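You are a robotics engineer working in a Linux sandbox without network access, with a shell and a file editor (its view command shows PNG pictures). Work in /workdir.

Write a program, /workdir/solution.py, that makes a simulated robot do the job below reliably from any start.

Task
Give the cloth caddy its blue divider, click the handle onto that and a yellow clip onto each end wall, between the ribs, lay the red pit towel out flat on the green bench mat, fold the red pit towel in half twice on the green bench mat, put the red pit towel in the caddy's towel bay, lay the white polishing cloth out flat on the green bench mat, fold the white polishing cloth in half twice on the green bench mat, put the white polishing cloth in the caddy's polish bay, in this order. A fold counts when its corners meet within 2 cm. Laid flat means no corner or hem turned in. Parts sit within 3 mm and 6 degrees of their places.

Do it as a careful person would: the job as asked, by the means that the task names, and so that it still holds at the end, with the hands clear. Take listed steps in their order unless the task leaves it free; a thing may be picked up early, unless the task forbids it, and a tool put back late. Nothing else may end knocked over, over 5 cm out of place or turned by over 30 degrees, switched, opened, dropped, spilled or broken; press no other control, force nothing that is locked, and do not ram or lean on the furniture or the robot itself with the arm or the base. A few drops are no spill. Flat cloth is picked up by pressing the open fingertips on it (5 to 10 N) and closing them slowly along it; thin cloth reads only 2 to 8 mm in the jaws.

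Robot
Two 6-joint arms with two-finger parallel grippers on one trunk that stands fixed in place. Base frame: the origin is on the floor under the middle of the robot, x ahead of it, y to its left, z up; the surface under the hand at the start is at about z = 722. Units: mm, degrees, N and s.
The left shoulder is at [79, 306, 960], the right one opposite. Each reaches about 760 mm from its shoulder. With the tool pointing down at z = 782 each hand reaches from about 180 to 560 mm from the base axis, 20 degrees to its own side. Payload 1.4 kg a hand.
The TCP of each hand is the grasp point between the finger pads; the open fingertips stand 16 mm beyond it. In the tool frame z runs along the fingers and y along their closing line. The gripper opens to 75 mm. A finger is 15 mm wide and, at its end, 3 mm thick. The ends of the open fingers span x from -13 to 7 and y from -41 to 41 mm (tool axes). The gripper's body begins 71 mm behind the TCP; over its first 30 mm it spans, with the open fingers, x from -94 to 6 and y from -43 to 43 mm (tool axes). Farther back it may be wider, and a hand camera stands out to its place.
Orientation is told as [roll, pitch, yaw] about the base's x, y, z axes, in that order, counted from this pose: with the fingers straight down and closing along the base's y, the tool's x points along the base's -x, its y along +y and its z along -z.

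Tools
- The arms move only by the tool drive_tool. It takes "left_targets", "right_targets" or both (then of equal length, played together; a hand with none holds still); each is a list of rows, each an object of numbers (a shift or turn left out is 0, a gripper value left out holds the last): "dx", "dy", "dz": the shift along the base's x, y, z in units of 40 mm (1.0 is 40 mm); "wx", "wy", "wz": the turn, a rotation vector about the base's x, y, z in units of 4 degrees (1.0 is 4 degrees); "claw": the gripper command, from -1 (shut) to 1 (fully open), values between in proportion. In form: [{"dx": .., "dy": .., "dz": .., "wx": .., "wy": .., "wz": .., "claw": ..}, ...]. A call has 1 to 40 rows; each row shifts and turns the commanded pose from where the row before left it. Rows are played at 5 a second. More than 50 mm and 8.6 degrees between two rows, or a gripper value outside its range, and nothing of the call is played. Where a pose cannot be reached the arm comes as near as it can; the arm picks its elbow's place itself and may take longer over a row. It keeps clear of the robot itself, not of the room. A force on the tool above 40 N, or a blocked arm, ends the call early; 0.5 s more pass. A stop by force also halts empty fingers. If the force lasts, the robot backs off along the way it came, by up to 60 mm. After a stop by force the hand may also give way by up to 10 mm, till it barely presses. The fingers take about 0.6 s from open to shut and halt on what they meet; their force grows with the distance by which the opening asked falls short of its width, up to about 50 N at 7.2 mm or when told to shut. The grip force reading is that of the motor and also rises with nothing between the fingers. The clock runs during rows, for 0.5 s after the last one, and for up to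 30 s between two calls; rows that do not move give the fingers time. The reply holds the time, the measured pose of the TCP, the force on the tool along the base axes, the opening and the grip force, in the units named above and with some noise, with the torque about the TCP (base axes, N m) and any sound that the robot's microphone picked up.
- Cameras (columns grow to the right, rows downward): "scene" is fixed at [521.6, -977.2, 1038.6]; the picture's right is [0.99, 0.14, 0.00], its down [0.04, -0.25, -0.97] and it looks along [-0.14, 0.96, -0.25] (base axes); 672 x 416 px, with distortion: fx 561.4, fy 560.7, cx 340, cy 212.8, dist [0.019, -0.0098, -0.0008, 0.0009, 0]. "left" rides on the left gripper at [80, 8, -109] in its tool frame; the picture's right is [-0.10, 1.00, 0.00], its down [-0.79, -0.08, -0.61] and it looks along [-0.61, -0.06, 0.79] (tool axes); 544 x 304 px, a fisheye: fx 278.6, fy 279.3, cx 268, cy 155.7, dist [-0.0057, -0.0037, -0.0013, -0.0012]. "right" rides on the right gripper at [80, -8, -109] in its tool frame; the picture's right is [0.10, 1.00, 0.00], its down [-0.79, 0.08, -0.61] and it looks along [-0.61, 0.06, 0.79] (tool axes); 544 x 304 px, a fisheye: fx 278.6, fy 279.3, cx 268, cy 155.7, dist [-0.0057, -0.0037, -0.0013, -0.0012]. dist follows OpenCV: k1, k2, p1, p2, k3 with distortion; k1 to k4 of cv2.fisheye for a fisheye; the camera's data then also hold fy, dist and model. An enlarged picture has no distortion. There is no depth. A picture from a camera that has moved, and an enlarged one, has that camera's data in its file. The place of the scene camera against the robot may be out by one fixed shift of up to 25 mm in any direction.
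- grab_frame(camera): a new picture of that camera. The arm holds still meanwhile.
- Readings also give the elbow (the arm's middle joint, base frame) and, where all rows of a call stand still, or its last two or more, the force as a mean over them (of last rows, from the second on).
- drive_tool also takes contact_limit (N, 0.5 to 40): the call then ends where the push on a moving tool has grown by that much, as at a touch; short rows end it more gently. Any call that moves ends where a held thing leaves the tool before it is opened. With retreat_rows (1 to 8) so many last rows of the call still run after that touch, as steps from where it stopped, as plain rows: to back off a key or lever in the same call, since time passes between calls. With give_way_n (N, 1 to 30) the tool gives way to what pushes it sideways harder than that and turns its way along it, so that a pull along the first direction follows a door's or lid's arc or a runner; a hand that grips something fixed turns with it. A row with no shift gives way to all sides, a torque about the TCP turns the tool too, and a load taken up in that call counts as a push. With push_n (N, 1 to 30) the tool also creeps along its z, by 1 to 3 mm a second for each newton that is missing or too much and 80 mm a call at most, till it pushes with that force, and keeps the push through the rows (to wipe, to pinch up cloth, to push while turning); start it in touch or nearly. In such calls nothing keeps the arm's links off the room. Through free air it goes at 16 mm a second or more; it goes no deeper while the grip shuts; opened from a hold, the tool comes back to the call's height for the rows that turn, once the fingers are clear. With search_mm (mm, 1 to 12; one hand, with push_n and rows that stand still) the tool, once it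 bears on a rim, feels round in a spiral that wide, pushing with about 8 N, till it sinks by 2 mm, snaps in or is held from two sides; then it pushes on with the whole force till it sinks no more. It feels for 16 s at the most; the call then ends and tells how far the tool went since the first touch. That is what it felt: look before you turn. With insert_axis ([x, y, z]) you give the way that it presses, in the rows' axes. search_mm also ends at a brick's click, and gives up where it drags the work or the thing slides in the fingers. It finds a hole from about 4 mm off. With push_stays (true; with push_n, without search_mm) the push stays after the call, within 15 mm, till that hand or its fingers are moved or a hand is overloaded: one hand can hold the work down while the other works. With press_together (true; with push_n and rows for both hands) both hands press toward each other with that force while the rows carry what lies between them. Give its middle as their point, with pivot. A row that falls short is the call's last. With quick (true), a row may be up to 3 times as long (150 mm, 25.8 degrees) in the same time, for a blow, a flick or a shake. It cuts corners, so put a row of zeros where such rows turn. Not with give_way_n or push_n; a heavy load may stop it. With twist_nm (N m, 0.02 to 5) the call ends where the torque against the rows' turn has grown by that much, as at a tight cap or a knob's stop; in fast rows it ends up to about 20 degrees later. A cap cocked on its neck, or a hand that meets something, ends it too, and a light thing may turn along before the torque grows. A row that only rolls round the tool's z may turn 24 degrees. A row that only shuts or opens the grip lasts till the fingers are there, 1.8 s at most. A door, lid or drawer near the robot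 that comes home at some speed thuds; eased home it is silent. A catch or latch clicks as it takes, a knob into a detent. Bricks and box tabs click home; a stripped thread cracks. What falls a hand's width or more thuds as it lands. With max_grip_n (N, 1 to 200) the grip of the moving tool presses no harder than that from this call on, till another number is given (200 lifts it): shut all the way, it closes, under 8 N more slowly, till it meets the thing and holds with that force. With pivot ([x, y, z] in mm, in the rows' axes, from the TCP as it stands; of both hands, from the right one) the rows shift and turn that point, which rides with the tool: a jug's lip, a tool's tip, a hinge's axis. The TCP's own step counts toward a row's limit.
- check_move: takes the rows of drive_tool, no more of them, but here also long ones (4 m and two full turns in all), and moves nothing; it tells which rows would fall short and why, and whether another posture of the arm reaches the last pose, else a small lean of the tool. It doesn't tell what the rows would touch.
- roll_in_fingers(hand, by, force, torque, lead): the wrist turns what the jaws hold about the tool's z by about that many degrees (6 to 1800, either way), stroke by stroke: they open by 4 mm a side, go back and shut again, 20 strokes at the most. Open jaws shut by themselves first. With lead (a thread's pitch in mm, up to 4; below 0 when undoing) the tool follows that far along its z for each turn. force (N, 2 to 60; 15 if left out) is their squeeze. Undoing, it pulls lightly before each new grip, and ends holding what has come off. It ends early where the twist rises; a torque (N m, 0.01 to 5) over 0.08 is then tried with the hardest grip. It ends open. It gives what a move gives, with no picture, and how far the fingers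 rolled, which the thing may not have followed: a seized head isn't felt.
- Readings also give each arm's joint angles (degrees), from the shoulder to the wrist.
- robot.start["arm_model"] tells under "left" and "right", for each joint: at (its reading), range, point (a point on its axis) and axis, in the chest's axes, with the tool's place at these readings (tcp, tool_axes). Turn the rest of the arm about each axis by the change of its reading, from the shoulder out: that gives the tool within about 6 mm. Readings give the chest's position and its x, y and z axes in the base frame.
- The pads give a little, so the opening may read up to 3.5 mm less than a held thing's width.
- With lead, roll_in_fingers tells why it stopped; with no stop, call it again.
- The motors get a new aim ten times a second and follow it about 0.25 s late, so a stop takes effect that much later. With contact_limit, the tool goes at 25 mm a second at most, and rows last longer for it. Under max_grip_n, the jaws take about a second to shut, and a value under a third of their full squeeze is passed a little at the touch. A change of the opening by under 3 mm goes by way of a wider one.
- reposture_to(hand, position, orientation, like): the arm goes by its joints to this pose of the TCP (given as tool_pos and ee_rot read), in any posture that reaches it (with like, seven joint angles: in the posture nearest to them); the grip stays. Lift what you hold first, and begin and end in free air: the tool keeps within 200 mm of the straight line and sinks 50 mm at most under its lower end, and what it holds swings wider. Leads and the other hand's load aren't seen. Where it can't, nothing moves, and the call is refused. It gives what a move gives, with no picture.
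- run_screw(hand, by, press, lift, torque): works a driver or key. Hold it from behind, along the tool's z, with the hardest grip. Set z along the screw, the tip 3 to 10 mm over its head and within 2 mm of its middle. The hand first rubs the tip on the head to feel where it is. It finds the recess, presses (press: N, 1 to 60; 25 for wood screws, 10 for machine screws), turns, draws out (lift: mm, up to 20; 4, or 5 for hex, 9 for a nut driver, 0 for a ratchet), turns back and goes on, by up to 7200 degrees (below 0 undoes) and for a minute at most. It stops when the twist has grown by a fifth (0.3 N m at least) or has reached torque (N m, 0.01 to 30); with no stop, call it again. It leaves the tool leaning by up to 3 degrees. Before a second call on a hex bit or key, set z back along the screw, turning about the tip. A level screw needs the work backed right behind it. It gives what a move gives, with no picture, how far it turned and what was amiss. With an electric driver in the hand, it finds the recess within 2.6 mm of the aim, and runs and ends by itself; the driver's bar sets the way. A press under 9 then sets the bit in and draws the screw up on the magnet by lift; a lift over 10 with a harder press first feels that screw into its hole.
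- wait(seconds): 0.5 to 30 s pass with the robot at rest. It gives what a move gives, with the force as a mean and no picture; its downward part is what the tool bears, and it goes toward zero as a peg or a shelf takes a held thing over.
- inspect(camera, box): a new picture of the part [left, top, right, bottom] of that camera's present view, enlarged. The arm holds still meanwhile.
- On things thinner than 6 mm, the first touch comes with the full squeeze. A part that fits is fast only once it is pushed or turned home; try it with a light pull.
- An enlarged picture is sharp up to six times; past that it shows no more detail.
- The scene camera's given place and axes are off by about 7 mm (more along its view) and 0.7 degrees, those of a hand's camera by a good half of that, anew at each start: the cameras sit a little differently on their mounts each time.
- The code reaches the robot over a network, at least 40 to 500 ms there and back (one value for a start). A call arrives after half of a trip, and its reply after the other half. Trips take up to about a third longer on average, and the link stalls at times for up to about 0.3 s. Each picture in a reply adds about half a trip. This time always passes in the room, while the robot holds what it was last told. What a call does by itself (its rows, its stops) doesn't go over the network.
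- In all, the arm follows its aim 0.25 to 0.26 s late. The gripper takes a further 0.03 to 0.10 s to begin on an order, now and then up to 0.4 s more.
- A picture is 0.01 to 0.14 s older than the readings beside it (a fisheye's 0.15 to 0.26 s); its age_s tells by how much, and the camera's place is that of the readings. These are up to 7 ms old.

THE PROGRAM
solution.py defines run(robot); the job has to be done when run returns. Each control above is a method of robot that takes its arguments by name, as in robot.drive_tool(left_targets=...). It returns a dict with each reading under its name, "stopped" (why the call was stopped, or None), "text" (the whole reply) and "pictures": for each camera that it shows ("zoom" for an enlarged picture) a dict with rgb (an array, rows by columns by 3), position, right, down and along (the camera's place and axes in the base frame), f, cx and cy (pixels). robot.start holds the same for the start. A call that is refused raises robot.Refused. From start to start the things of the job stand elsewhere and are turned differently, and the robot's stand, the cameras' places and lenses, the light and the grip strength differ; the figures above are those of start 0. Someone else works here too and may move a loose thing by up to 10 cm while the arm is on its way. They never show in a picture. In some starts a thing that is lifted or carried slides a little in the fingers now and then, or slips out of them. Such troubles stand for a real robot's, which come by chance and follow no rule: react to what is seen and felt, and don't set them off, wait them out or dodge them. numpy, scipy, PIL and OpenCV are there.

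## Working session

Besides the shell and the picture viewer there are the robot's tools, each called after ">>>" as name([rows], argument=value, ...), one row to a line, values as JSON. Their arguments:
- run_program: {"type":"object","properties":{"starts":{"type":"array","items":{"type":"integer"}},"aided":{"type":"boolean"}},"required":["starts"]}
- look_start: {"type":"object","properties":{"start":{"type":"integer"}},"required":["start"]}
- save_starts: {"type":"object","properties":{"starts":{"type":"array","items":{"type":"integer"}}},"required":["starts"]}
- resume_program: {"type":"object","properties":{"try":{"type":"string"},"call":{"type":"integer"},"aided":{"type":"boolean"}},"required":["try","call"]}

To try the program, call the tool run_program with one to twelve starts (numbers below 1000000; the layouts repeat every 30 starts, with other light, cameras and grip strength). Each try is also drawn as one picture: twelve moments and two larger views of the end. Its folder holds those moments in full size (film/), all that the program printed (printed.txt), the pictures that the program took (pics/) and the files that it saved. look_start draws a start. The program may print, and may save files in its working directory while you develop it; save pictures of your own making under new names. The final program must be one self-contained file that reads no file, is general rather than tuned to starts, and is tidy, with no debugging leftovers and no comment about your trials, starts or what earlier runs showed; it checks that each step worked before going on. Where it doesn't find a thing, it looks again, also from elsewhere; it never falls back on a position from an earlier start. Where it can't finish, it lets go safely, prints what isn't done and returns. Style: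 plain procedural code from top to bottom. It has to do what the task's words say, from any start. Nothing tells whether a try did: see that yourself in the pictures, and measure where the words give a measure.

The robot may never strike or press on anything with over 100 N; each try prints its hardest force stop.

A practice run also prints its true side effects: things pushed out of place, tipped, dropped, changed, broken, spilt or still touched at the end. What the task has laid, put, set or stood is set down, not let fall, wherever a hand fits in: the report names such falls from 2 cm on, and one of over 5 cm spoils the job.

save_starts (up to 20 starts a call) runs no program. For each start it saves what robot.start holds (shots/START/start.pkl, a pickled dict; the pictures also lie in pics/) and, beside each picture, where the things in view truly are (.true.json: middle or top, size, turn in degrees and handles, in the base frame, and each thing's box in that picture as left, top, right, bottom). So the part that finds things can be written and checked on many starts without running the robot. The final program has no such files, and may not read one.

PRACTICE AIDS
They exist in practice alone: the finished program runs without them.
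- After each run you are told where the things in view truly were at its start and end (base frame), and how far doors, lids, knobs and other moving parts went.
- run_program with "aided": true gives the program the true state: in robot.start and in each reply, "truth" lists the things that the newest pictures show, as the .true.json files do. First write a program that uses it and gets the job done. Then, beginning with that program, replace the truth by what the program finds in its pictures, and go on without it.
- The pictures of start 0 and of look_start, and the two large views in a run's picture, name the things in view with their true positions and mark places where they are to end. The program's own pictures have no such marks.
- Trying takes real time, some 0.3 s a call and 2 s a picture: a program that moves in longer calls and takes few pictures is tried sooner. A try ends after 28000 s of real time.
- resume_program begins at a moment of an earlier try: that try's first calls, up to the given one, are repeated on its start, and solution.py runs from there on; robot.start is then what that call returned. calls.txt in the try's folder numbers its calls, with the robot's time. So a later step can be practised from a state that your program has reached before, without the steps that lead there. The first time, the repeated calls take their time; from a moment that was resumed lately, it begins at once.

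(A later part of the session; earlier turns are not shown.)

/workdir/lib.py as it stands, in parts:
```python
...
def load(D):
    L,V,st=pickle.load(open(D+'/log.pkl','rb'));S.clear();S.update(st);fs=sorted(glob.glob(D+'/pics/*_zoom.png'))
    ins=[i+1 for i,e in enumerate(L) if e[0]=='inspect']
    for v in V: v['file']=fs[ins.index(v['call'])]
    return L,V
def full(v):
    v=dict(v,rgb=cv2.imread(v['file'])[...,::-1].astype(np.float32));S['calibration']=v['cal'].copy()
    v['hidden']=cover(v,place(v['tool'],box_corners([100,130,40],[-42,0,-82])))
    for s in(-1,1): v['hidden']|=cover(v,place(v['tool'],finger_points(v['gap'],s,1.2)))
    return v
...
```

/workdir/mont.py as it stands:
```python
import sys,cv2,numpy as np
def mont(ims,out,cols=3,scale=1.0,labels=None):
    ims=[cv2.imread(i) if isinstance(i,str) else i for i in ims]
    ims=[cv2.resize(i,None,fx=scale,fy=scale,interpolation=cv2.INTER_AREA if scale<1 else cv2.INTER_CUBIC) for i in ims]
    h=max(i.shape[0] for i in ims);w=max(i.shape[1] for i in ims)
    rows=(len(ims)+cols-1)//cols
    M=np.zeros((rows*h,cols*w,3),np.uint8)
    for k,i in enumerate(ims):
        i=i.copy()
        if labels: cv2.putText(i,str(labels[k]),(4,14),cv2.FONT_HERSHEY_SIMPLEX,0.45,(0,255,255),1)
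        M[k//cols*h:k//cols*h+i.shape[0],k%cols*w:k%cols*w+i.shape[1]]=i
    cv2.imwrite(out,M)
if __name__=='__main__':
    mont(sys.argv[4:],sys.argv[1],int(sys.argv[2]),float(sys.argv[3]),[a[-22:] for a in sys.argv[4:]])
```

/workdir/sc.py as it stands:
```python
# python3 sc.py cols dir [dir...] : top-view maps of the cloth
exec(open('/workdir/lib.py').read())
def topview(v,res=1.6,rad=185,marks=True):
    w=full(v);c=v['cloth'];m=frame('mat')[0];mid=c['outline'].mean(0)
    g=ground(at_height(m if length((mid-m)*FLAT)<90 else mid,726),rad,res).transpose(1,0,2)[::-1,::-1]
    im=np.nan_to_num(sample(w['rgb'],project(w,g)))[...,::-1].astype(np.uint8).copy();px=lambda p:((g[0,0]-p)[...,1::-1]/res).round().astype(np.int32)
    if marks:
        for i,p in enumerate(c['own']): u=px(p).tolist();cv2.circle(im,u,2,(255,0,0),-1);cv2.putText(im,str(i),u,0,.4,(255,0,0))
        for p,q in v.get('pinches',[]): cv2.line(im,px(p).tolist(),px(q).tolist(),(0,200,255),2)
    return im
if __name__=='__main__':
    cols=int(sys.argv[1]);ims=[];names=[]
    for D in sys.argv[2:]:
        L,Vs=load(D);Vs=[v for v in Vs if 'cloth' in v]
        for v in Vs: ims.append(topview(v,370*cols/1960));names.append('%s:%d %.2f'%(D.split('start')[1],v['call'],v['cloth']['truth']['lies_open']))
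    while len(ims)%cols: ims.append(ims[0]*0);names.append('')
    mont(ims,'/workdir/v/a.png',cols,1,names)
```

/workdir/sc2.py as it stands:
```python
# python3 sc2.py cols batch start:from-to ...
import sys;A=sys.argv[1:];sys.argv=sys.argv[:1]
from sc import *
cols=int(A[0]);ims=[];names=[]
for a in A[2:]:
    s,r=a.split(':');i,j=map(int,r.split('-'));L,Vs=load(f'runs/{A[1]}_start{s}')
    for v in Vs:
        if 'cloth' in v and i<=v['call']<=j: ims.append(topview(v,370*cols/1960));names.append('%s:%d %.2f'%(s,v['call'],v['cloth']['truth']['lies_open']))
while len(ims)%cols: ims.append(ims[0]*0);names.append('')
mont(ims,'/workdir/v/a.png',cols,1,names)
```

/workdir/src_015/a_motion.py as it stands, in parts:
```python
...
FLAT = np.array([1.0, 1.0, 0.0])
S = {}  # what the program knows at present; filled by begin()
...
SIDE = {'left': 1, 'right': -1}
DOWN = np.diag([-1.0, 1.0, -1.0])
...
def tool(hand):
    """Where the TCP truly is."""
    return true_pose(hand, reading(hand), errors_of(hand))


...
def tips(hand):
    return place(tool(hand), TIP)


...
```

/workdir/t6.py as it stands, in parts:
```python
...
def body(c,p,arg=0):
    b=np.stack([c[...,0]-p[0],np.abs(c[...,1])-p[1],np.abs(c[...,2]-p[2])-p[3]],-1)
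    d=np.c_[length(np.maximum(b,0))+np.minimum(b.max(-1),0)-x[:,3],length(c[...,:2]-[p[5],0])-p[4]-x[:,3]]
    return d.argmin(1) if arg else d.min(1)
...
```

```bash
mkdir -p /workdir/ls && cd /workdir/ls && cat > cs.py <<'E'
"""My own small cloth model for trying moves: one cloth, two floating grippers. mm units outside, z=0 on the mat."""
import os;os.environ['OMP_NUM_THREADS']=os.environ['OPENBLAS_NUM_THREADS']='1'
import mujoco,numpy as np,cv2,time
from scipy.spatial.transform import Rotation as Rot
cv2.setNumThreads(1);np.set_printoptions(suppress=True,linewidth=200,precision=1)
UP=np.array([0,0,1.]);FLAT=np.array([1,1,0.]);DOWN=np.diag([-1.,1,-1]);X=np.array([1.,0,0]);Y=np.array([0,1.,0])
def turn(v): return Rot.from_rotvec(np.array(v,float),degrees=True).as_matrix()
def yaw(a): return turn([0,0,a])
def length(v): return np.linalg.norm(v,axis=-1)
def unit(v): v=np.array(v,float);return v/(length(v)[...,None]+1e-12)
RED=dict(side=260,r=2.5,mass=.03,young=3e4,th=.002,mu=.8,name='red')
WHITE=dict(side=258,r=1.0,mass=.015,young=3e4,th=.001,mu=.8,name='white')
def finger(s):
    out=''
    for k,(z0,z1) in enumerate(((16,-13),(-13,-57))):
        P=[[x-4,s*y,z-16] for z in(z0,z1) for x in(7,-6-(16-z)) for y in(0,np.interp(-z,[-16,13,57],[3,6,24]))]
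        out+=f'<mesh name="f{s}{k}" vertex="{" ".join("%g"%v for v in np.ravel(P)/1000)}"/>'
    return out
def hand(h):
    j=''.join(f'<joint name="{h}{i}" type="slide" axis="{a}" damping="30" frictionloss="0"/>' for i,a in enumerate(('1 0 0','0 1 0','0 0 1')))
    j+=''.join(f'<joint name="{h}{i+3}" axis="{a}" damping="1" armature=".01"/>' for i,a in enumerate(('1 0 0','0 1 0','0 0 1')))
    f=''.join(f'<body gravcomp="1"><joint name="{h}f{s}" type="slide" axis="0 {s} 0" damping="60" armature=".5"/><inertial pos="0 0 0" mass=".05" diaginertia="1e-5 1e-5 1e-5"/>'+''.join(f'<geom class="f" mesh="f{s}{k}"/>' for k in(0,1))+'</body>' for s in(1,-1))
    return f'<body name="{h}" gravcomp="1">{j}<inertial pos="0 0 0" mass=".8" diaginertia=".002 .002 .002"/><body name="{h}t" euler="0 180 0">{f}</body></body>'
class Sim:
    def __init__(s,c,n=13,dt=.004,bay=None,it=20,solver='Newton',cone='pyramidal',imp=.99,fmu=1.5,tol=1e-4,ir=1):
        s.c=c;s.n=n;sp=c['side']/(n-1)/1000;walls=''
        if bay is not None:
            for x,y,a,b,hh in((85.5,0,1.5,86,21),(-85.5,0,1.5,86,21),(0,84.5,86,1.5,21),(0,-84.5,86,1.5,21),(85.5*bay[2],0,2,35,32),(85.5*bay[2],0,7,45,10)):
                walls+=f'<geom type="box" pos="{(bay[0]+x)/1e3} {(bay[1]+y)/1e3} {(hh if a!=7 else 64)/1e3}" size="{a/1e3} {b/1e3} {hh/1e3}" friction=".5"/>'
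        s.bay=bay
        act=''.join(''.join(f'<position joint="{h}{i}" kp="{k}"/>' for i,k in enumerate((450,450,450,30,30,30)))+''.join(f'<position joint="{h}f{q}" kp="7000" forcerange="-{c.get("grip",12)} 25"/>' for q in(1,-1)) for h in'LR')
        eq=''.join(f'<joint joint1="{h}f1" joint2="{h}f-1" solimp=".99 .99 .001" solref="{2*dt} 1"/>' for h in'LR')
        s.m=mujoco.MjModel.from_xml_string(f'''<mujoco><size memory="60M"/><option timestep="{dt}" integrator="implicitfast" solver="{solver}" iterations="{it}" tolerance="{tol}" cone="{cone}" impratio="{ir}" jacobian="sparse"/>
<default><geom solref="{2*dt} 1" solimp="{imp} .999 .001" friction="{c['mu']}"/><default class="f"><geom type="mesh" contype="2" conaffinity="0" friction="{fmu}"/></default></default><asset>{finger(1)}{finger(-1)}</asset>
<worldbody><geom type="plane" size="1 1 .1" conaffinity="1"/><geom type="plane" size="1 1 .1" contype="0" conaffinity="2" priority="1" friction=".6"/>{walls}{hand('L')}{hand('R')}
<flexcomp name="c" type="grid" dim="2" count="{n} {n} 1" spacing="{sp} {sp} {sp}" pos="0 0 {c['r']/1000}" radius="{c['r']/1000}" mass="{c['mass']}">
<edge equality="true" solref="{2*dt} 1" solimp="{c.get('ei',.95)} .99 .001"/><contact conaffinity="3" selfcollide="auto" internal="false" friction="{c.get('self',c['mu'])}" solref="{2*dt} 1" solimp="{imp} .999 .001"/><elasticity young="{c['young']}" poisson="0" thickness="{c['th']}" elastic2d="bend"/></flexcomp></worldbody>
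<equality>{eq}</equality><actuator>{act}</actuator></mujoco>''')
        s.m.dof_damping[16:]=c['mass']/n/n*c.get('air',4);s.d=mujoco.MjData(s.m);s.tri=s.m.flex_elem.reshape(-1,3);s.film=[]
        s.cmd={'L':[np.array([0,400,200.]),np.eye(3),40.],'R':[np.array([0,-400,200.]),np.eye(3),40.]};s.put(**s.cmd);s.rest=s.V.copy()
    @property
    def V(s): return s.d.flexvert_xpos*1000
    @property
    def G(s): return s.V.reshape(s.n,s.n,3)
    @property
    def C(s): return s.G[[-1,0,0,-1],[-1,-1,0,0]]   # far left, near left, near right, far right when flat
    def set(s,V): s.d.qpos[16:]=((V-s.rest)/1000).ravel();s.d.qvel[:]=0;mujoco.mj_forward(s.m,s.d)
    def vec(s,h,p,R,g):
        o=8*(h=='R');e=Rot.from_matrix(R).as_euler('XYZ');e[2]=s.d.ctrl[o+5]+(e[2]-s.d.ctrl[o+5]+np.pi)%(2*np.pi)-np.pi
        return np.r_[np.array(p)/1000,e,[(g if g>0 else -6)/2000]*2]
    def put(s,**k):
        for h,v in k.items(): o=8*(h=='R');s.d.qpos[o:o+8]=s.d.ctrl[o:o+8]=s.vec(h,*v);s.d.qvel[o:o+8]=0;s.cmd[h]=list(v)
        mujoco.mj_forward(s.m,s.d)
    def tip(s,h): o=8*(h=='R');return s.d.qpos[o:o+3]*1000
    def gap(s,h): o=8*(h=='R');return s.d.qpos[o+6:o+8].sum()*1000
    def go(s,T,**k):
        """k: hand=(point, rotation from fingers-down-closing-along-y, gap); None keeps"""
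        a=s.d.ctrl.copy();b=a.copy()
        for h,v in k.items():
            s.cmd[h]=[o if x is None else x for x,o in zip(list(v)+[None]*2,s.cmd[h])];o=8*(h=='R');b[o:o+8]=s.vec(h,*s.cmd[h])
        N=max(1,int(T/s.m.opt.timestep))
        for i in range(N):
            s.d.ctrl[:]=a+(b-a)*(i+1)/N
            for o in(6,14):
                if s.d.qpos[o]<.0009*s.c['r']: s.d.ctrl[o:o+2]=max(s.d.ctrl[o],.0009*s.c['r']-s.c.get('grip',12)/7000*np.clip((s.d.qpos[o]/s.c['r']-.0005)/.0004,-1,1))
            mujoco.mj_step(s.m,s.d)
    def by(s,T,hs,d,g=None): s.go(T,**{h:(s.cmd[h][0]+d,None,g) for h in hs})
    def opened(s):
        im=np.zeros((900,900),np.uint8)
        for t in ((s.V-s.V.mean(0))[s.tri][...,:2]*2+450)*16: cv2.fillConvexPoly(im,t.astype(np.int32),1,shift=4)
        return im.sum()/4/s.c['side']**2
    def dist(s): c=s.C;return [int(length((c[i]-c[j])*FLAT)) for i,j in((0,1),(1,2),(2,3),(3,0),(0,2),(1,3))]
    def snap(s,name='',az=-120,el=40,W=260,span=380,at=(0,0,30)):
        e=yaw(az)@np.array([np.cos(np.radians(el)),0,np.sin(np.radians(el))]);r=yaw(az+90)[:,0];B=np.c_[r,-np.cross(e,r),e];im=np.full((W*2,W*2,3),(112,145,85),np.uint8)
        T=s.V[s.tri];N=unit(np.cross(T[:,1]-T[:,0],T[:,2]-T[:,0]));f=N@e>0;sh=.45+.55*np.abs(N@unit([.3,-.4,1]));col=np.where(f[:,None],[70,70,230] if s.c['name']=='red' else [240,240,240],[120,190,250])*sh[:,None]
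        T=list(T);col=list(col)
        for h in'LR':
            R=s.d.xmat[s.m.body(h+'t').id].reshape(3,3)
            for q in(1,-1):
                for z in range(0,50,10): T.append(s.tip(h)+np.array([[3,q*s.gap(h)/2,-z],[-10-z,q*s.gap(h)/2,-z],[-20-z,q*s.gap(h)/2,-z-10],[3,q*s.gap(h)/2,-z-10]])@R.T);col.append(np.array([50,50,50.])+15*q)
        P=[(t-at)@B for t in T];px=lambda p:((p[:,:2]/span+.5)*W*2).astype(np.int32)
        if s.bay is not None:
            for z in(0,42): cv2.polylines(im,[px((np.array([[s.bay[0]+a*84,s.bay[1]+b*83,z] for a,b in((1,1),(1,-1),(-1,-1),(-1,1))])-at)@B)],True,(200,200,200),2)
        for i in np.argsort([p[:,2].mean()+(t[:,2].mean()*3 if el<80 else 0)*(t[:,2].mean()<25)+75*(t[:,2].mean()>=25) for p,t in zip(P,T)]):
            u=px(P[i]);cv2.fillConvexPoly(im,u,col[i].tolist());cv2.polylines(im,[u],True,(col[i]*.8).tolist(),1)
        for i,u in enumerate(px((s.C-at)@B)): cv2.circle(im,tuple(map(int,u)),4,(255,0,0),-1)
        im=cv2.resize(im,(W,W),interpolation=cv2.INTER_AREA);cv2.putText(im,name,(2,12),0,.4,(0,255,255));s.film.append(im)
def show(ims,cols=7,f='/workdir/v/a.png'):
    ims=list(ims)+[ims[0]*0]*(-len(ims)%cols);cv2.imwrite(f,np.vstack([np.hstack(ims[i:i+cols]) for i in range(0,len(ims),cols)]))
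def jaws(d,tilt=0,toward=None):
    R=yaw(np.degrees(np.arctan2(d[1],d[0]))-90)
    if toward is not None and R[:,0]@toward<0: R=R@yaw(180)
    return R@turn([0,-tilt,0])
def pinch(s,F=6,shift=0,**k):
    """k: hand=(inner, outer, tilt, toward)"""
    z=s.V[:,2].max()+6
    s.put(**{h:((a+b)/2*FLAT+z*UP,jaws(b-a,t,w),length(b-a)-3) for h,(a,b,t,w) in k.items()})
    s.by(.4,k,(-z-F/.45+3)*UP);s.go(1.,**{h:(s.cmd[h][0]+shift*(a-b)*FLAT/2,None,0) for h,(a,b,t,w) in k.items()});s.go(.1)
    s.go(.3,**{h:(s.tip(h)+14*UP,) for h in k})
E
cat > x1.py <<'E'
from cs import *
import sys
ims=[]
for c,o in((RED,{}),(WHITE,{}),(RED,dict(solver='CG',it=60))):
    s=Sim(c,**o);t=time.time();s.go(.3);print('rest',time.time()-t,s.d.ncon,s.d.solver_niter[0],s.V[:,2].min(),s.V[:,2].max())
    pinch(s,L=(np.array([-28,120,0]),np.array([28,120,0]),30,-Y),R=(np.array([-28,-120,0]),np.array([28,-120,0]),0,Y));s.snap();print('pinch',time.time()-t,s.gap('L'),s.gap('R'),s.d.ncon,s.d.solver_niter[0])
    s.by(.8,'LR',np.array([30,0,100]));s.snap();s.by(.7,'LR',np.array([70,0,12]));s.snap();s.by(.6,'LR',np.array([-60,0,-38]));s.snap();s.by(.7,'LR',np.array([-80,0,-45]));s.by(.5,'LR',np.array([-30,0,-24]));s.snap()
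    s.by(.4,'LR',0,30);s.by(.5,'LR',-22*X);s.snap();s.by(.2,'LR',-10*X+14*UP);s.by(.4,'LR',50*UP);s.snap()
    print(time.time()-t,s.d.time,s.dist(),s.opened(),s.V[:,2].max(),flush=True);ims+=s.film
show(ims)
E
timeout 400 python3 x1.py
```

```text
rest 0.20685386657714844 50 1 -2.581759029899436 3.613794961605581
pinch 1.89788818359375 3.236843016178585 3.2368406680535102 50 1
5.23896336555481 6.891999999999684 [259, 260, 259, 259, 367, 367] 1.0020784023668639 2.5005527360144177
rest 0.20228052139282227 50 1 -4.277515725648692 1.5829542086718889
pinch 1.7187771797180176 1.151353360114991 1.1513500781150083 50 1
5.134324789047241 6.891999999999684 [257, 257, 257, 257, 364, 364] 1.0006873084550207 2.6759083013772154
rest 0.09643268585205078 50 1 -1.2916248735004512 8.463968127381106
pinch 7.399731397628784 3.236780026298663 3.236840625331744 56 1
31.54819917678833 6.891999999999684 [120, 8, 53, 105, 128, 50] 0.1765051775147929 126.01391384433194
```

```bash
cd /workdir/ls && python3 - <<'E'
s=open('cs.py').read()
s=s.replace("s.m=mujoco.MjModel.from_xml_string(","spec=mujoco.MjSpec.from_string(").replace('<geom type="plane" size="1 1 .1" conaffinity="1"/>','<geom type="plane" size="1 1 .1" contype="0" conaffinity="4"/>')
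s=s.replace("        s.m.dof_damping[16:]","""        for b in spec.bodies:
            if b.name.startswith('c_'): b.add_geom(size=[c['r']/1000,0,0],contype=4,conaffinity=0,mass=0)
        s.m=spec.compile();s.m.dof_damping[16:]""")
open('cs.py','w').write(s)
E
sed -i "s/(RED,dict(solver='CG',it=60))/(RED,dict(tol=1e-7))/" x1.py; timeout 400 python3 x1.py
```

```text
rest 0.07778453826904297 169 1 2.4966449852478285 2.496644985247829
pinch 2.6946308612823486 3.7711477016206953 4.072680657305237 108 6
18.87777304649353 6.891999999999684 [20, 259, 30, 260, 257, 265] 0.5176331360946745 23.28408825426033
rest 0.08151721954345703 169 1 0.9966449852478283 0.9966449852478283
pinch 2.5092363357543945 1.210865540033859 1.2021685821328494 80 5
12.01358675956726 6.891999999999684 [38, 189, 49, 239, 228, 203] 0.3759051439216393 44.631101598730034
rest 0.07786011695861816 169 1 2.4966449852478285 2.496644985247829
pinch 2.8725128173828125 3.7780946563331 4.091945383110342 107 9
22.032362461090088 6.891999999999684 [20, 259, 19, 260, 261, 259] 0.49450073964497043 23.511466520913828
```

View /workdir/v/a.png

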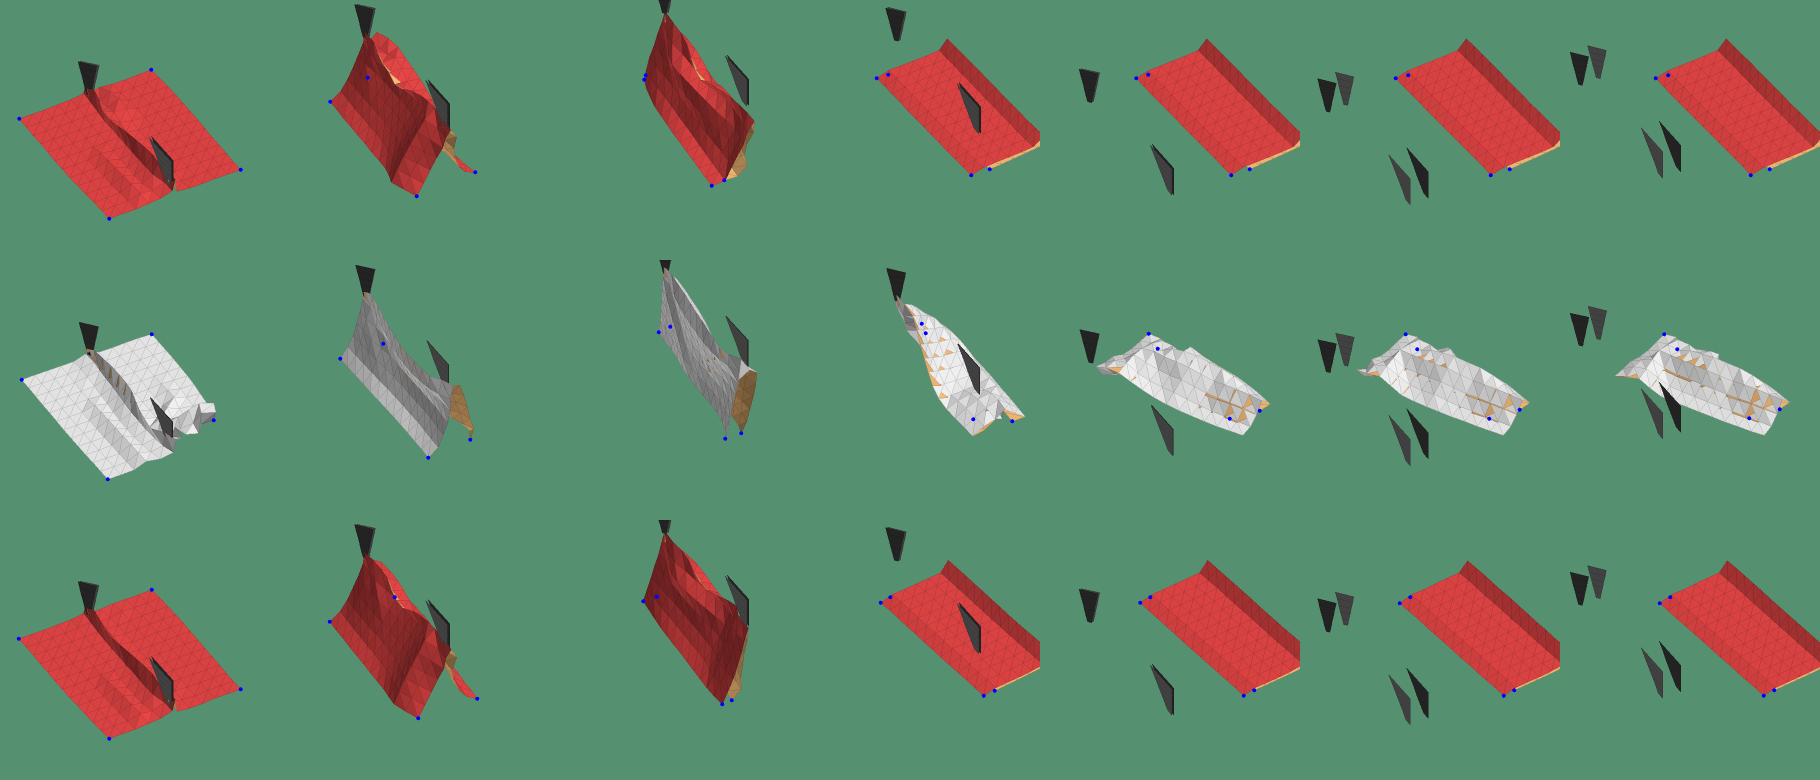

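```bash
cd /workdir && cat lib.py | head -30; cat > t50.py <<'E'
from lib import *
import glob,sys
rows=[]
for d in sorted(glob.glob(f'runs/{sys.argv[1]}_start*')):
    L,Vs=load(d);i=0
    def own(e,n):
        t=[t for t in e[2].get('truth',[]) if t['name']==n];return np.array(t[0]['own_corners']) if t else None
    for i,e in enumerate(L):
        if '>fold>lay' in e[4] and '>fold>lay' not in L[i+1][4]:
            v=[v for v in Vs if 'cloth' in v and v['call']<=i][-1];n=v['cloth']['name'];v2=[v for v in Vs if 'cloth' in v and v['call']>i][0]
            j=max(k for k in range(i) if 'pinch_up' in L[k][4]);c0=np.array(v['cloth']['truth']['own_corners']);off=v['cloth']['own'][0]-c0[0]
            def tp(e,h):
                S.update(reply=e[2],command=e[3],calibration=e[7]);return tips(h)-off
            if v['cloth']['truth']['lies_open']<.8: continue
            l,r=tp(L[j],'left'),tp(L[j],'right');y=unit((l-r)*FLAT);x=np.cross(y,UP);m=(l+r)/2
            q=(c0-m)@np.c_[x,y];idx=[np.argmax(q@s) for s in([1,1],[-1,1],[1,-1],[-1,-1])] # top L, bottom L, top R, bottom R
            s='%s %s %d'%(d[-3:],n[0],i)
            c=(own(L[j],n)[idx]-m)@np.c_[x,y];q=q[idx]
            s+=' flat asym %3d %3d sh %3d %3d'%(q[0,0]+q[1,0],q[2,0]+q[3,0],q[0,1]-q[1,1],q[2,1]-q[3,1])
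            s+=' | pinched %3d %3d sh %3d %3d len %d %d w %d'%(c[0,0]+c[1,0],c[2,0]+c[3,0],c[0,1]-c[1,1],c[2,1]-c[3,1],c[0,0]-c[1,0],c[2,0]-c[3,0],length(l-r))
            l,r=tp(e,'left'),tp(e,'right');y=unit((l-r)*FLAT);x=np.cross(y,UP);m=(l+r)/2
            for nm,cc in(('placed',own(e,n)),('end',np.array(v2['cloth']['truth']['own_corners']))):
                c=(cc[idx]-m)@np.c_[x,y];s+=' | %s %3d %3d sh %3d %3d'%(nm,c[0,0]-c[1,0],c[2,0]-c[3,0],c[0,1]-c[1,1],c[2,1]-c[3,1])
                if nm=='placed': s+=' top %d %d y %d %d w %d'%(c[0,0],c[2,0],c[0,1]+c[2,1],c[1,1]+c[3,1],length(l-r))
            rows.append((n,s))
for n,s in sorted(rows): print(s)
E
python3 t50.py 015
```

```text
import glob,pickle,os,sys,json
from mont import mont
exec(''.join(open(f).read() for f in sorted(glob.glob('/workdir/src/[a-d]_*.py'))))
np.set_printoptions(suppress=True,linewidth=200,precision=1,floatmode='fixed')
def load(D):
    L,V,st=pickle.load(open(D+'/log.pkl','rb'));S.clear();S.update(st);fs=sorted(glob.glob(D+'/pics/*_zoom.png'))
    ins=[i+1 for i,e in enumerate(L) if e[0]=='inspect']
    for v in V: v['file']=fs[ins.index(v['call'])]
    return L,V
def full(v):
    v=dict(v,rgb=cv2.imread(v['file'])[...,::-1].astype(np.float32));S['calibration']=v['cal'].copy()
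    v['hidden']=cover(v,place(v['tool'],box_corners([100,130,40],[-42,0,-82])))
    for s in(-1,1): v['hidden']|=cover(v,place(v['tool'],finger_points(v['gap'],s,1.2)))
    return v
def dots(im,v,P,col,r=1):
    for u in project(v,np.reshape(P,(-1,3))):
        if abs(u).max()<2000: cv2.circle(im,tuple((u*8).round().astype(int).tolist()),int(r*8),col,-1,cv2.LINE_AA,3)
def overlay(v):
    v=full(v);im=cv2.imread(v['file'])
    for n,c,e in LANDMARKS: e=placed_edges(frame(n),e);dots(im,v,e[in_sight(v,c,e),0],(0,0,255),.7)
    cv2.drawContours(im,cv2.findContours(np.uint8(v['hidden']),0,1)[0],-1,(255,0,255))
    for n,p in v.get('parts',[]): dots(im,v,placed_edges(p,part_edges(n))[:,0],(255,0,0) if n!='divider' else (0,255,255),.7)
    return im
114 r 87 flat asym  -5  -6 sh   0   0 | pinched  -3 -24 sh  -3  -4 len 204 201 w 230 | placed   9 -15 sh -10 -10 top 103 83 y -11 10 w 230 | end   6 -17 sh -10 -10
t60 r 107 flat asym  -1  -5 sh   3   4 | pinched  -6   2 sh   2   1 len 194 179 w 228 | placed  -6  10 sh   8   5 top 93 88 y 0 -13 w 228 | end -23   0 sh  11   8
t62 r 78 flat asym   3   2 sh   1   4 | pinched   9 -12 sh  -3  -2 len 203 218 w 230 | placed   5 -15 sh  -4  -3 top 104 100 y 5 12 w 230 | end  -6 -12 sh   0   0
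t63 r 194 flat asym -14   2 sh   8   6 | pinched -14  -7 sh   9   6 len 214 216 w 230 | placed -16  -5 sh   5   3 top 95 102 y 16 7 w 227 | end -25  -4 sh   9   7
t66 r 64 flat asym -11   0 sh   2   9 | pinched -13 -16 sh  -3  -1 len 197 194 w 217 | placed -20 -10 sh   0   3 top 85 86 y 7 2 w 222 | end -32 -11 sh   5   6
t68 r 80 flat asym  -2   0 sh   5   8 | pinched -20 -13 sh   4   7 len 220 221 w 232 | placed -20 -12 sh  -1  -1 top 101 98 y 0 2 w 234 | end -25 -11 sh   2   2
t70 r 68 flat asym   6 -10 sh   0  -1 | pinched  -5  -9 sh  -4  -4 len 207 187 w 224 | placed  -3   3 sh   3   3 top 86 90 y 9 2 w 225 | end  -4   4 sh   4   5
t89 r 210 flat asym   0  16 sh  13   7 | pinched   2   5 sh   0   0 len 215 211 w 225 | placed   3   0 sh  -2  -2 top 103 106 y 9 14 w 225 | end   3   0 sh  -1  -2
114 w 184 flat asym   0 -14 sh -16 -15 | pinched   0 -20 sh -13 -10 len 220 220 w 232 | placed   4 -27 sh -18 -13 top 112 93 y -12 20 w 234 | end  -2 -26 sh -13 -10
t62 w 155 flat asym   1   3 sh   0   2 | pinched   5   1 sh  -4  -3 len 216 222 w 226 | placed  -1  19 sh   0  -1 top 113 110 y 1 2 w 227 | end  -5  14 sh   1   1
t63 w 83 flat asym  11   1 sh   4   4 | pinched   7  -2 sh   3   1 len 224 222 w 236 | placed   0   0 sh   2   5 top 114 112 y 10 2 w 239 | end  -8   0 sh   6   7
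t68 w 171 flat asym   1   5 sh  -8   1 | pinched  -5   3 sh  -8   0 len 216 226 w 237 | placed  -8   3 sh  -6   0 top 105 114 y -6 0 w 238 | end -11   1 sh  -6   1
t70 w 147 flat asym   3  -3 sh   1   3 | pinched   0 -15 sh  -4   0 len 222 214 w 230 | placed   5 -24 sh -14  -8 top 116 97 y -9 14 w 229 | end   1 -28 sh -13 -10
t71 w 135 flat asym  -5  12 sh  13   0 | pinched  -5  29 sh  12   2 len 213 200 w 208 | placed   9  33 sh   8   0 top 103 109 y -17 -27 w 203 | end -11  29 sh  14   4
t71 w 236 flat asym   7 -20 sh -17 -11 | pinched  17 -25 sh -24 -18 len 210 217 w 228 | placed  28 -30 sh -32 -29 top 112 97 y -17 45 w 225 | end   3 -28 sh -23 -20
t85 w 199 flat asym   1 -12 sh   2 -21 | pinched  10 -14 sh  -4  -5 len 218 207 w 207 | placed  -1  -8 sh  -1   0 top 110 97 y 5 5 w 212 | end  -4 -18 sh  -2  -2
t85 w 77 flat asym   9  -7 sh  -6   7 | pinched   6 -11 sh  -3   4 len 226 222 w 226 | placed   1   0 sh   3   8 top 114 109 y 10 -1 w 223 | end  -2   0 sh   3  10
t89 w 80 flat asym   1  -5 sh  -4  -2 | pinched   0 -18 sh  -7 -10 len 226 222 w 223 | placed   4 -21 sh -15 -16 top 112 100 y -8 23 w 225 | end  -1 -26 sh -14 -13
```

```bash
cd /workdir && cat > t51.py <<'E'
from lib import *
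import glob,sys
rows=[]
for d in sorted(sum([glob.glob(f'runs/{b}_start*') for b in sys.argv[1:]],[])):
    L,Vs=load(d);i=0
    def own(e,n):
        t=[t for t in e[2].get('truth',[]) if t['name']==n];return np.array(t[0]['own_corners']) if t else None
    for i,e in enumerate(L[:-1]):
        if '>fold>lay' in e[4] and '>fold>lay' not in L[i+1][4]:
            v=[v for v in Vs if 'cloth' in v and v['call']<=i][-1];n=v['cloth']['name']
            j=max(k for k in range(i) if 'pinch_up' in L[k][4]);c0=np.array(v['cloth']['truth']['own_corners']);off=v['cloth']['own'][0]-c0[0]
            k=min(k for k in range(v['call'],j+1) if L[k][2]['left_opening']<30 or L[k][2]['right_opening']<30)
            def tl(e,h):
                S.update(reply=e[2],command=e[3],calibration=e[7]);return tips(h)-off,tool(h)[1]
            if v['cloth']['truth']['lies_open']<.8: continue
            l,r=tl(L[k-1],'left')[0],tl(L[k-1],'right')[0];y=unit((l-r)*FLAT);x=np.cross(y,UP);m=(l+r)/2
            q=(c0-m)@np.c_[x,y];idx=[np.argmax(q@s) for s in([1,1],[-1,1],[1,-1],[-1,-1])]
            s='%s %s %3d n%d'%(d[-3:],n[0],i,j-k)
            for h,ii in(('left',idx[:2]),('right',idx[2:])):
                (p0,R0),(p1,R1)=tl(L[k-1],h),tl(L[k],h);sg=np.sign(R1[:,1]@x);a=c0[ii]@x;b=own(L[k],n)[ii]@x;b2=own(L[j],n)[ii]@x;p2=tl(L[j],h)[0]
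                s+=' | %s lean %2d roll %4.1f %4.1f aim %3d moved %3d far %3d near %3d asym %3d %3d Fz %2d'%(h[0],np.degrees(np.arccos(-R1[2,2])),np.degrees(sg*R0[2,1]),np.degrees(sg*R1[2,1]),p0@x-a.mean(),(p1-p0)@x,*(b-a),b.sum()-2*p1@x,b2.sum()-2*p2@x,L[k][2][h+'_wrist_force'][2])
            rows.append((n,s))
for n,s in sorted(rows): print(s)
E
python3 t51.py 015
```

```text
114 r  87 n1 | l lean 20 roll  1.6  1.0 aim   6 moved  -3 far -25 near  27 asym  -4  -3 Fz 11 | r lean  1 roll  1.1 -0.5 aim  10 moved  -6 far -30 near  15 asym -24 -24 Fz 12
t60 r 107 n1 | l lean 22 roll  0.3  0.8 aim  -1 moved   2 far -33 near  29 asym  -7  -6 Fz 11 | r lean  1 roll  0.7  0.5 aim   3 moved   0 far -32 near  38 asym   0   2 Fz 11
t62 r  78 n1 | l lean 11 roll  1.6  0.1 aim   3 moved  -5 far -23 near  29 asym  11   9 Fz  9 | r lean  0 roll  1.3  0.3 aim   4 moved  -3 far -18 near   8 asym -11 -12 Fz 13
t63 r 194 n1 | l lean 21 roll  1.6  1.9 aim   5 moved   1 far -18 near  18 asym -11 -12 Fz  9 | r lean  1 roll  1.3 -0.1 aim   5 moved  -6 far -21 near  13 asym  -5  -8 Fz 12
t66 r  64 n2 | l lean 42 roll  0.9 -0.3 aim  10 moved  -1 far -15 near  19 asym -13 -13 Fz  3 | r lean  0 roll  1.4  0.3 aim   5 moved  -5 far -25 near  12 asym -12 -16 Fz  3
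t68 r  80 n1 | l lean  9 roll  2.6  1.4 aim   7 moved  -6 far -25 near   8 asym -18 -20 Fz 11 | r lean  1 roll  1.4  0.7 aim   5 moved  -3 far -18 near   7 asym -14 -13 Fz 13
t70 r  68 n1 | l lean 21 roll -0.1  0.3 aim   0 moved  -1 far -28 near  17 asym  -5  -6 Fz 11 | r lean  1 roll  0.4  0.8 aim   5 moved   1 far -27 near  30 asym -11  -8 Fz 14
t89 r 210 n1 | l lean 45 roll  1.1  0.4 aim   3 moved  -2 far -16 near  22 asym   3   3 Fz  9 | r lean  0 roll  2.6  0.7 aim   3 moved  -9 far -22 near  17 asym   7   4 Fz 12
114 w 184 n1 | l lean 21 roll  0.9  1.2 aim   2 moved   0 far -13 near  13 asym  -4   0 Fz  9 | r lean  1 roll  0.6  1.1 aim   6 moved   1 far -16 near  12 asym -20 -20 Fz 11
t62 w 155 n1 | l lean  8 roll  1.4  1.2 aim   0 moved  -4 far -13 near  10 asym   8   5 Fz 10 | r lean  0 roll  1.2 -0.2 aim   2 moved  -5 far -15 near  11 asym   1   1 Fz 12
t63 w  83 n1 | l lean 11 roll  2.1  0.9 aim   3 moved  -6 far -11 near  12 asym   7   7 Fz 10 | r lean  0 roll  1.7  0.3 aim   4 moved  -6 far -16 near  10 asym  -3  -2 Fz 12
t68 w 171 n1 | l lean  9 roll  3.1  0.8 aim  12 moved -11 far -16 near  11 asym  -6  -6 Fz 10 | r lean  1 roll  1.6  0.5 aim   4 moved  -5 far -12 near  13 asym   4   3 Fz 13
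t70 w 147 n1 | l lean 37 roll  0.6  0.9 aim  -1 moved   1 far -14 near  13 asym   0   0 Fz  9 | r lean  1 roll  0.3  0.9 aim   4 moved   2 far -18 near  14 asym -18 -16 Fz 11
t71 w 135 n2 | l lean 30 roll -0.1  0.2 aim   0 moved   1 far -15 near  15 asym  -4  -4 Fz  2 | r lean  1 roll  1.1  1.3 aim  -1 moved   1 far  -7 near  22 asym  14  27 Fz  3
t71 w 236 n1 | l lean 20 roll  1.5  1.7 aim   2 moved  -4 far -13 near  23 asym  14  16 Fz 11 | r lean  2 roll  0.8  1.3 aim   7 moved   2 far -12 near   9 asym -23 -24 Fz 11
t85 w  77 n1 | l lean 28 roll  2.8  1.6 aim   4 moved  -8 far -17 near  14 asym   3   6 Fz 10 | r lean  0 roll  1.3 -0.0 aim   9 moved  -6 far -17 near  14 asym -10 -10 Fz 12
t85 w 199 n2 | l lean 29 roll  1.6  0.9 aim   4 moved  -6 far  -9 near  19 asym  13  10 Fz  4 | r lean  0 roll  1.2  0.2 aim   8 moved  -4 far -12 near  12 asym  -8 -13 Fz  4
t89 w  80 n1 | l lean 29 roll  1.6  0.6 aim   4 moved  -4 far -16 near  13 asym   0  -1 Fz 10 | r lean  1 roll  1.3  1.1 aim   4 moved  -1 far -20 near   9 asym -17 -18 Fz 10
```

```bash
cd /workdir && cat > t52.py <<'E'
from lib import *
import glob,sys
rows=[]
for d in sorted(sum([glob.glob(f'runs/{b}_start*') for b in sys.argv[1:]],[])):
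    L,Vs=load(d);i=0
    def own(e,n):
        t=[t for t in e[2].get('truth',[]) if t['name']==n];return np.array(t[0]['own_corners']) if t else None
    for i,e in enumerate(L[:-1]):
        if '>fold>lay' in e[4] and '>fold>lay' not in L[i+1][4]:
            v=[v for v in Vs if 'cloth' in v and v['call']<=i][-1];n=v['cloth']['name'];v2=[v for v in Vs if 'cloth' in v and v['call']>i][0]
            j=max(k for k in range(i) if 'pinch_up' in L[k][4]);c0=np.array(v['cloth']['truth']['own_corners']);off=v['cloth']['own'][0]-c0[0]
            if v['cloth']['truth']['lies_open']>.8: continue
            def fr(e):
                S.update(reply=e[2],command=e[3],calibration=e[7]);l,r=tips('left')-off,tips('right')-off;y=unit((l-r)*FLAT);return r,np.c_[np.cross(y,UP),y],'w%d dz%d lean%d,%d'%(length(l-r),(l-r)[2],*[np.degrees(np.arccos(-tool(h)[1][2,2])) for h in SIDE])
            m,B,w=fr(L[j]);q=(c0-m)@B;idx=sorted(range(4),key=lambda k:(q[k,0]>0,c0[k,2]))
            f=lambda c:' '.join('%d,%d'%tuple(p) for p in ((c-m)@B)[idx])
            s='%s %s %d %s [%s] pinched [%s] %s'%(d[-3:],n[0],i,w,f(c0),f(own(L[j],n)),[L[j][2][h+'_opening'] for h in SIDE])
            m,B,w=fr(e);s+='\n      %s placed [%s] end [%s]'%(w,f(own(e,n)),f(np.array(v2['cloth']['truth']['own_corners'])));rows.append((n,s))
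for n,s in sorted(rows): print(s)
E
python3 t52.py 015; python3 sc2.py 6 015 68:175-182 70:151-158 71:139-159 114:91-104 114:188-201 85:81-95 85:203-210 89:84-95 89:214-232
```

```text
114 r 100 w82 dz2 lean52,12 [-122,-25 -133,-8 134,-2 124,-10] pinched [-112,-25 -114,-9 118,-12 91,-24] [5.4, 7.7]
      w85 dz-2 lean51,12 placed [110,-25 96,-10 117,-14 87,-28] end [110,-25 96,-10 117,-14 90,-28]
t60 r 122 w77 dz1 lean47,22 [-142,-16 -134,-16 113,-35 124,-11] pinched [-130,-20 -103,-35 101,-34 102,-19] [8.4, 7.2]
      w79 dz-3 lean43,24 placed [125,-10 82,-40 105,-26 103,-23] end [125,-10 83,-39 100,-27 104,-20]
t62 r 91 w76 dz3 lean55,11 [-135,-18 -134,-6 122,-25 122,-18] pinched [-124,-18 -100,-23 99,-28 86,-24] [7.8, 7.5]
      w76 dz0 lean61,12 placed [123,-1 84,-20 103,-20 89,-20] end [123,-1 84,-20 102,-22 91,-21]
t63 r 207 w77 dz0 lean46,23 [-126,-34 -119,-29 129,-22 137,3] pinched [-125,-26 -98,-28 102,-29 95,-12] [8.2, 7.4]
      w77 dz0 lean43,24 placed [120,-2 86,-14 103,-19 93,-12] end [120,-2 86,-14 104,-19 97,-10]
t68 r 98 w92 dz-1 lean55,11 [-134,-10 -131,0 123,-19 126,6] pinched [-114,-22 -110,-8 93,-30 104,0] [7.7, 5.2]
      w94 dz0 lean51,12 placed [104,-24 92,-3 92,-33 107,0] end [105,-25 92,-3 93,-33 98,-3]
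t70 r 81 w76 dz0 lean47,23 [-142,-11 -137,-15 115,-25 120,-20] pinched [-120,-12 -103,-23 101,-25 83,-32] [8.6, 8.6]
      w79 dz-2 lean43,24 placed [114,-4 83,-25 104,-22 89,-31] end [114,-4 83,-25 98,-23 87,-30]
t89 r 228 w76 dz2 lean56,12 [-119,-33 -121,-33 136,-8 135,-12] pinched [-117,-29 -95,-37 105,-21 91,-29] [7.4, 7.5]
      w78 dz-2 lean58,11 placed [124,14 89,-21 100,-14 95,-23] end [125,11 89,-22 101,-17 96,-27]
114 w 197 w79 dz2 lean54,12 [-113,-34 -125,-9 142,-5 128,-4] pinched [-112,-28 -107,-3 115,-4 102,1] [2.0, 2.8]
      w78 dz1 lean52,17 placed [98,-16 104,6 110,-7 100,-12] end [94,-20 104,6 106,-9 80,-19]
t62 w 168 w84 dz1 lean54,10 [-132,5 -131,-9 121,-29 123,-24] pinched [-130,9 -108,-16 117,-7 94,-19] [2.3, 6.5]
      w83 dz-2 lean54,12 placed [103,59 101,-22 151,123 96,-24] end [104,60 100,-21 150,123 84,-23]
t71 w 155 w84 dz0 lean47,23 [-128,-21 -133,7 129,-7 114,-18] pinched [-101,-30 -133,7 99,-1 111,-6] [2.1, 2.5]
      w82 dz1 lean43,24 placed [98,-32 108,62 102,-7 121,91] end [98,-33 109,62 90,-14 122,92]
t85 w 91 w85 dz-1 lean55,22 [-136,0 -126,-1 122,-22 125,-20] pinched [-134,7 -97,-8 121,-15 97,-24] [2.4, 2.4]
      w82 dz1 lean51,24 placed [109,81 84,-16 154,115 96,-26] end [109,81 86,-18 151,122 86,-28]
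t89 w 91 w88 dz0 lean53,0 [-136,-9 -146,18 119,-24 105,-21] pinched [-112,-19 -123,7 113,-16 81,-17] [2.0, 2.7]
      w86 dz4 lean56,8 placed [103,-1 100,9 116,-10 86,-16] end [102,1 100,10 108,-9 76,-15]
```

View /workdir/v/a.png

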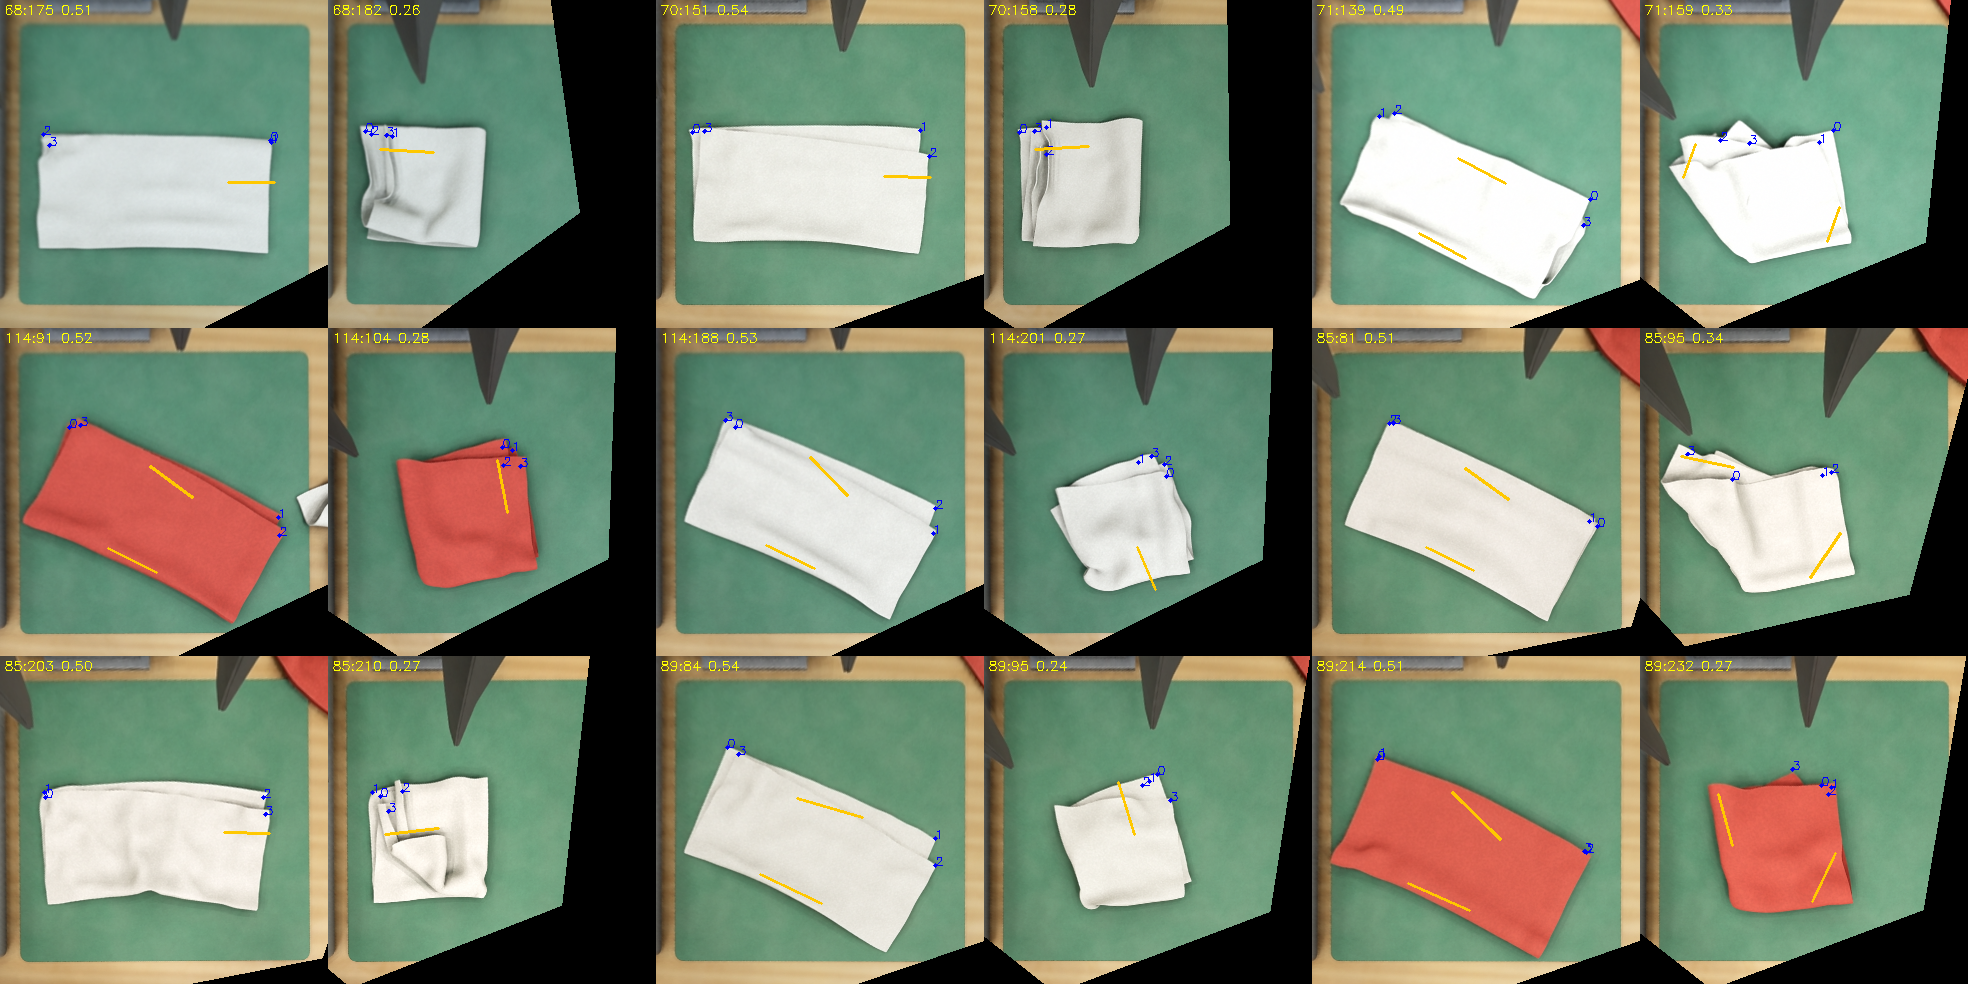

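```bash
cd /workdir && python3 sc2.py 7 015 61:73-112 71:50-112 85:58-70 60:37-60
```

```text
(no output)
```

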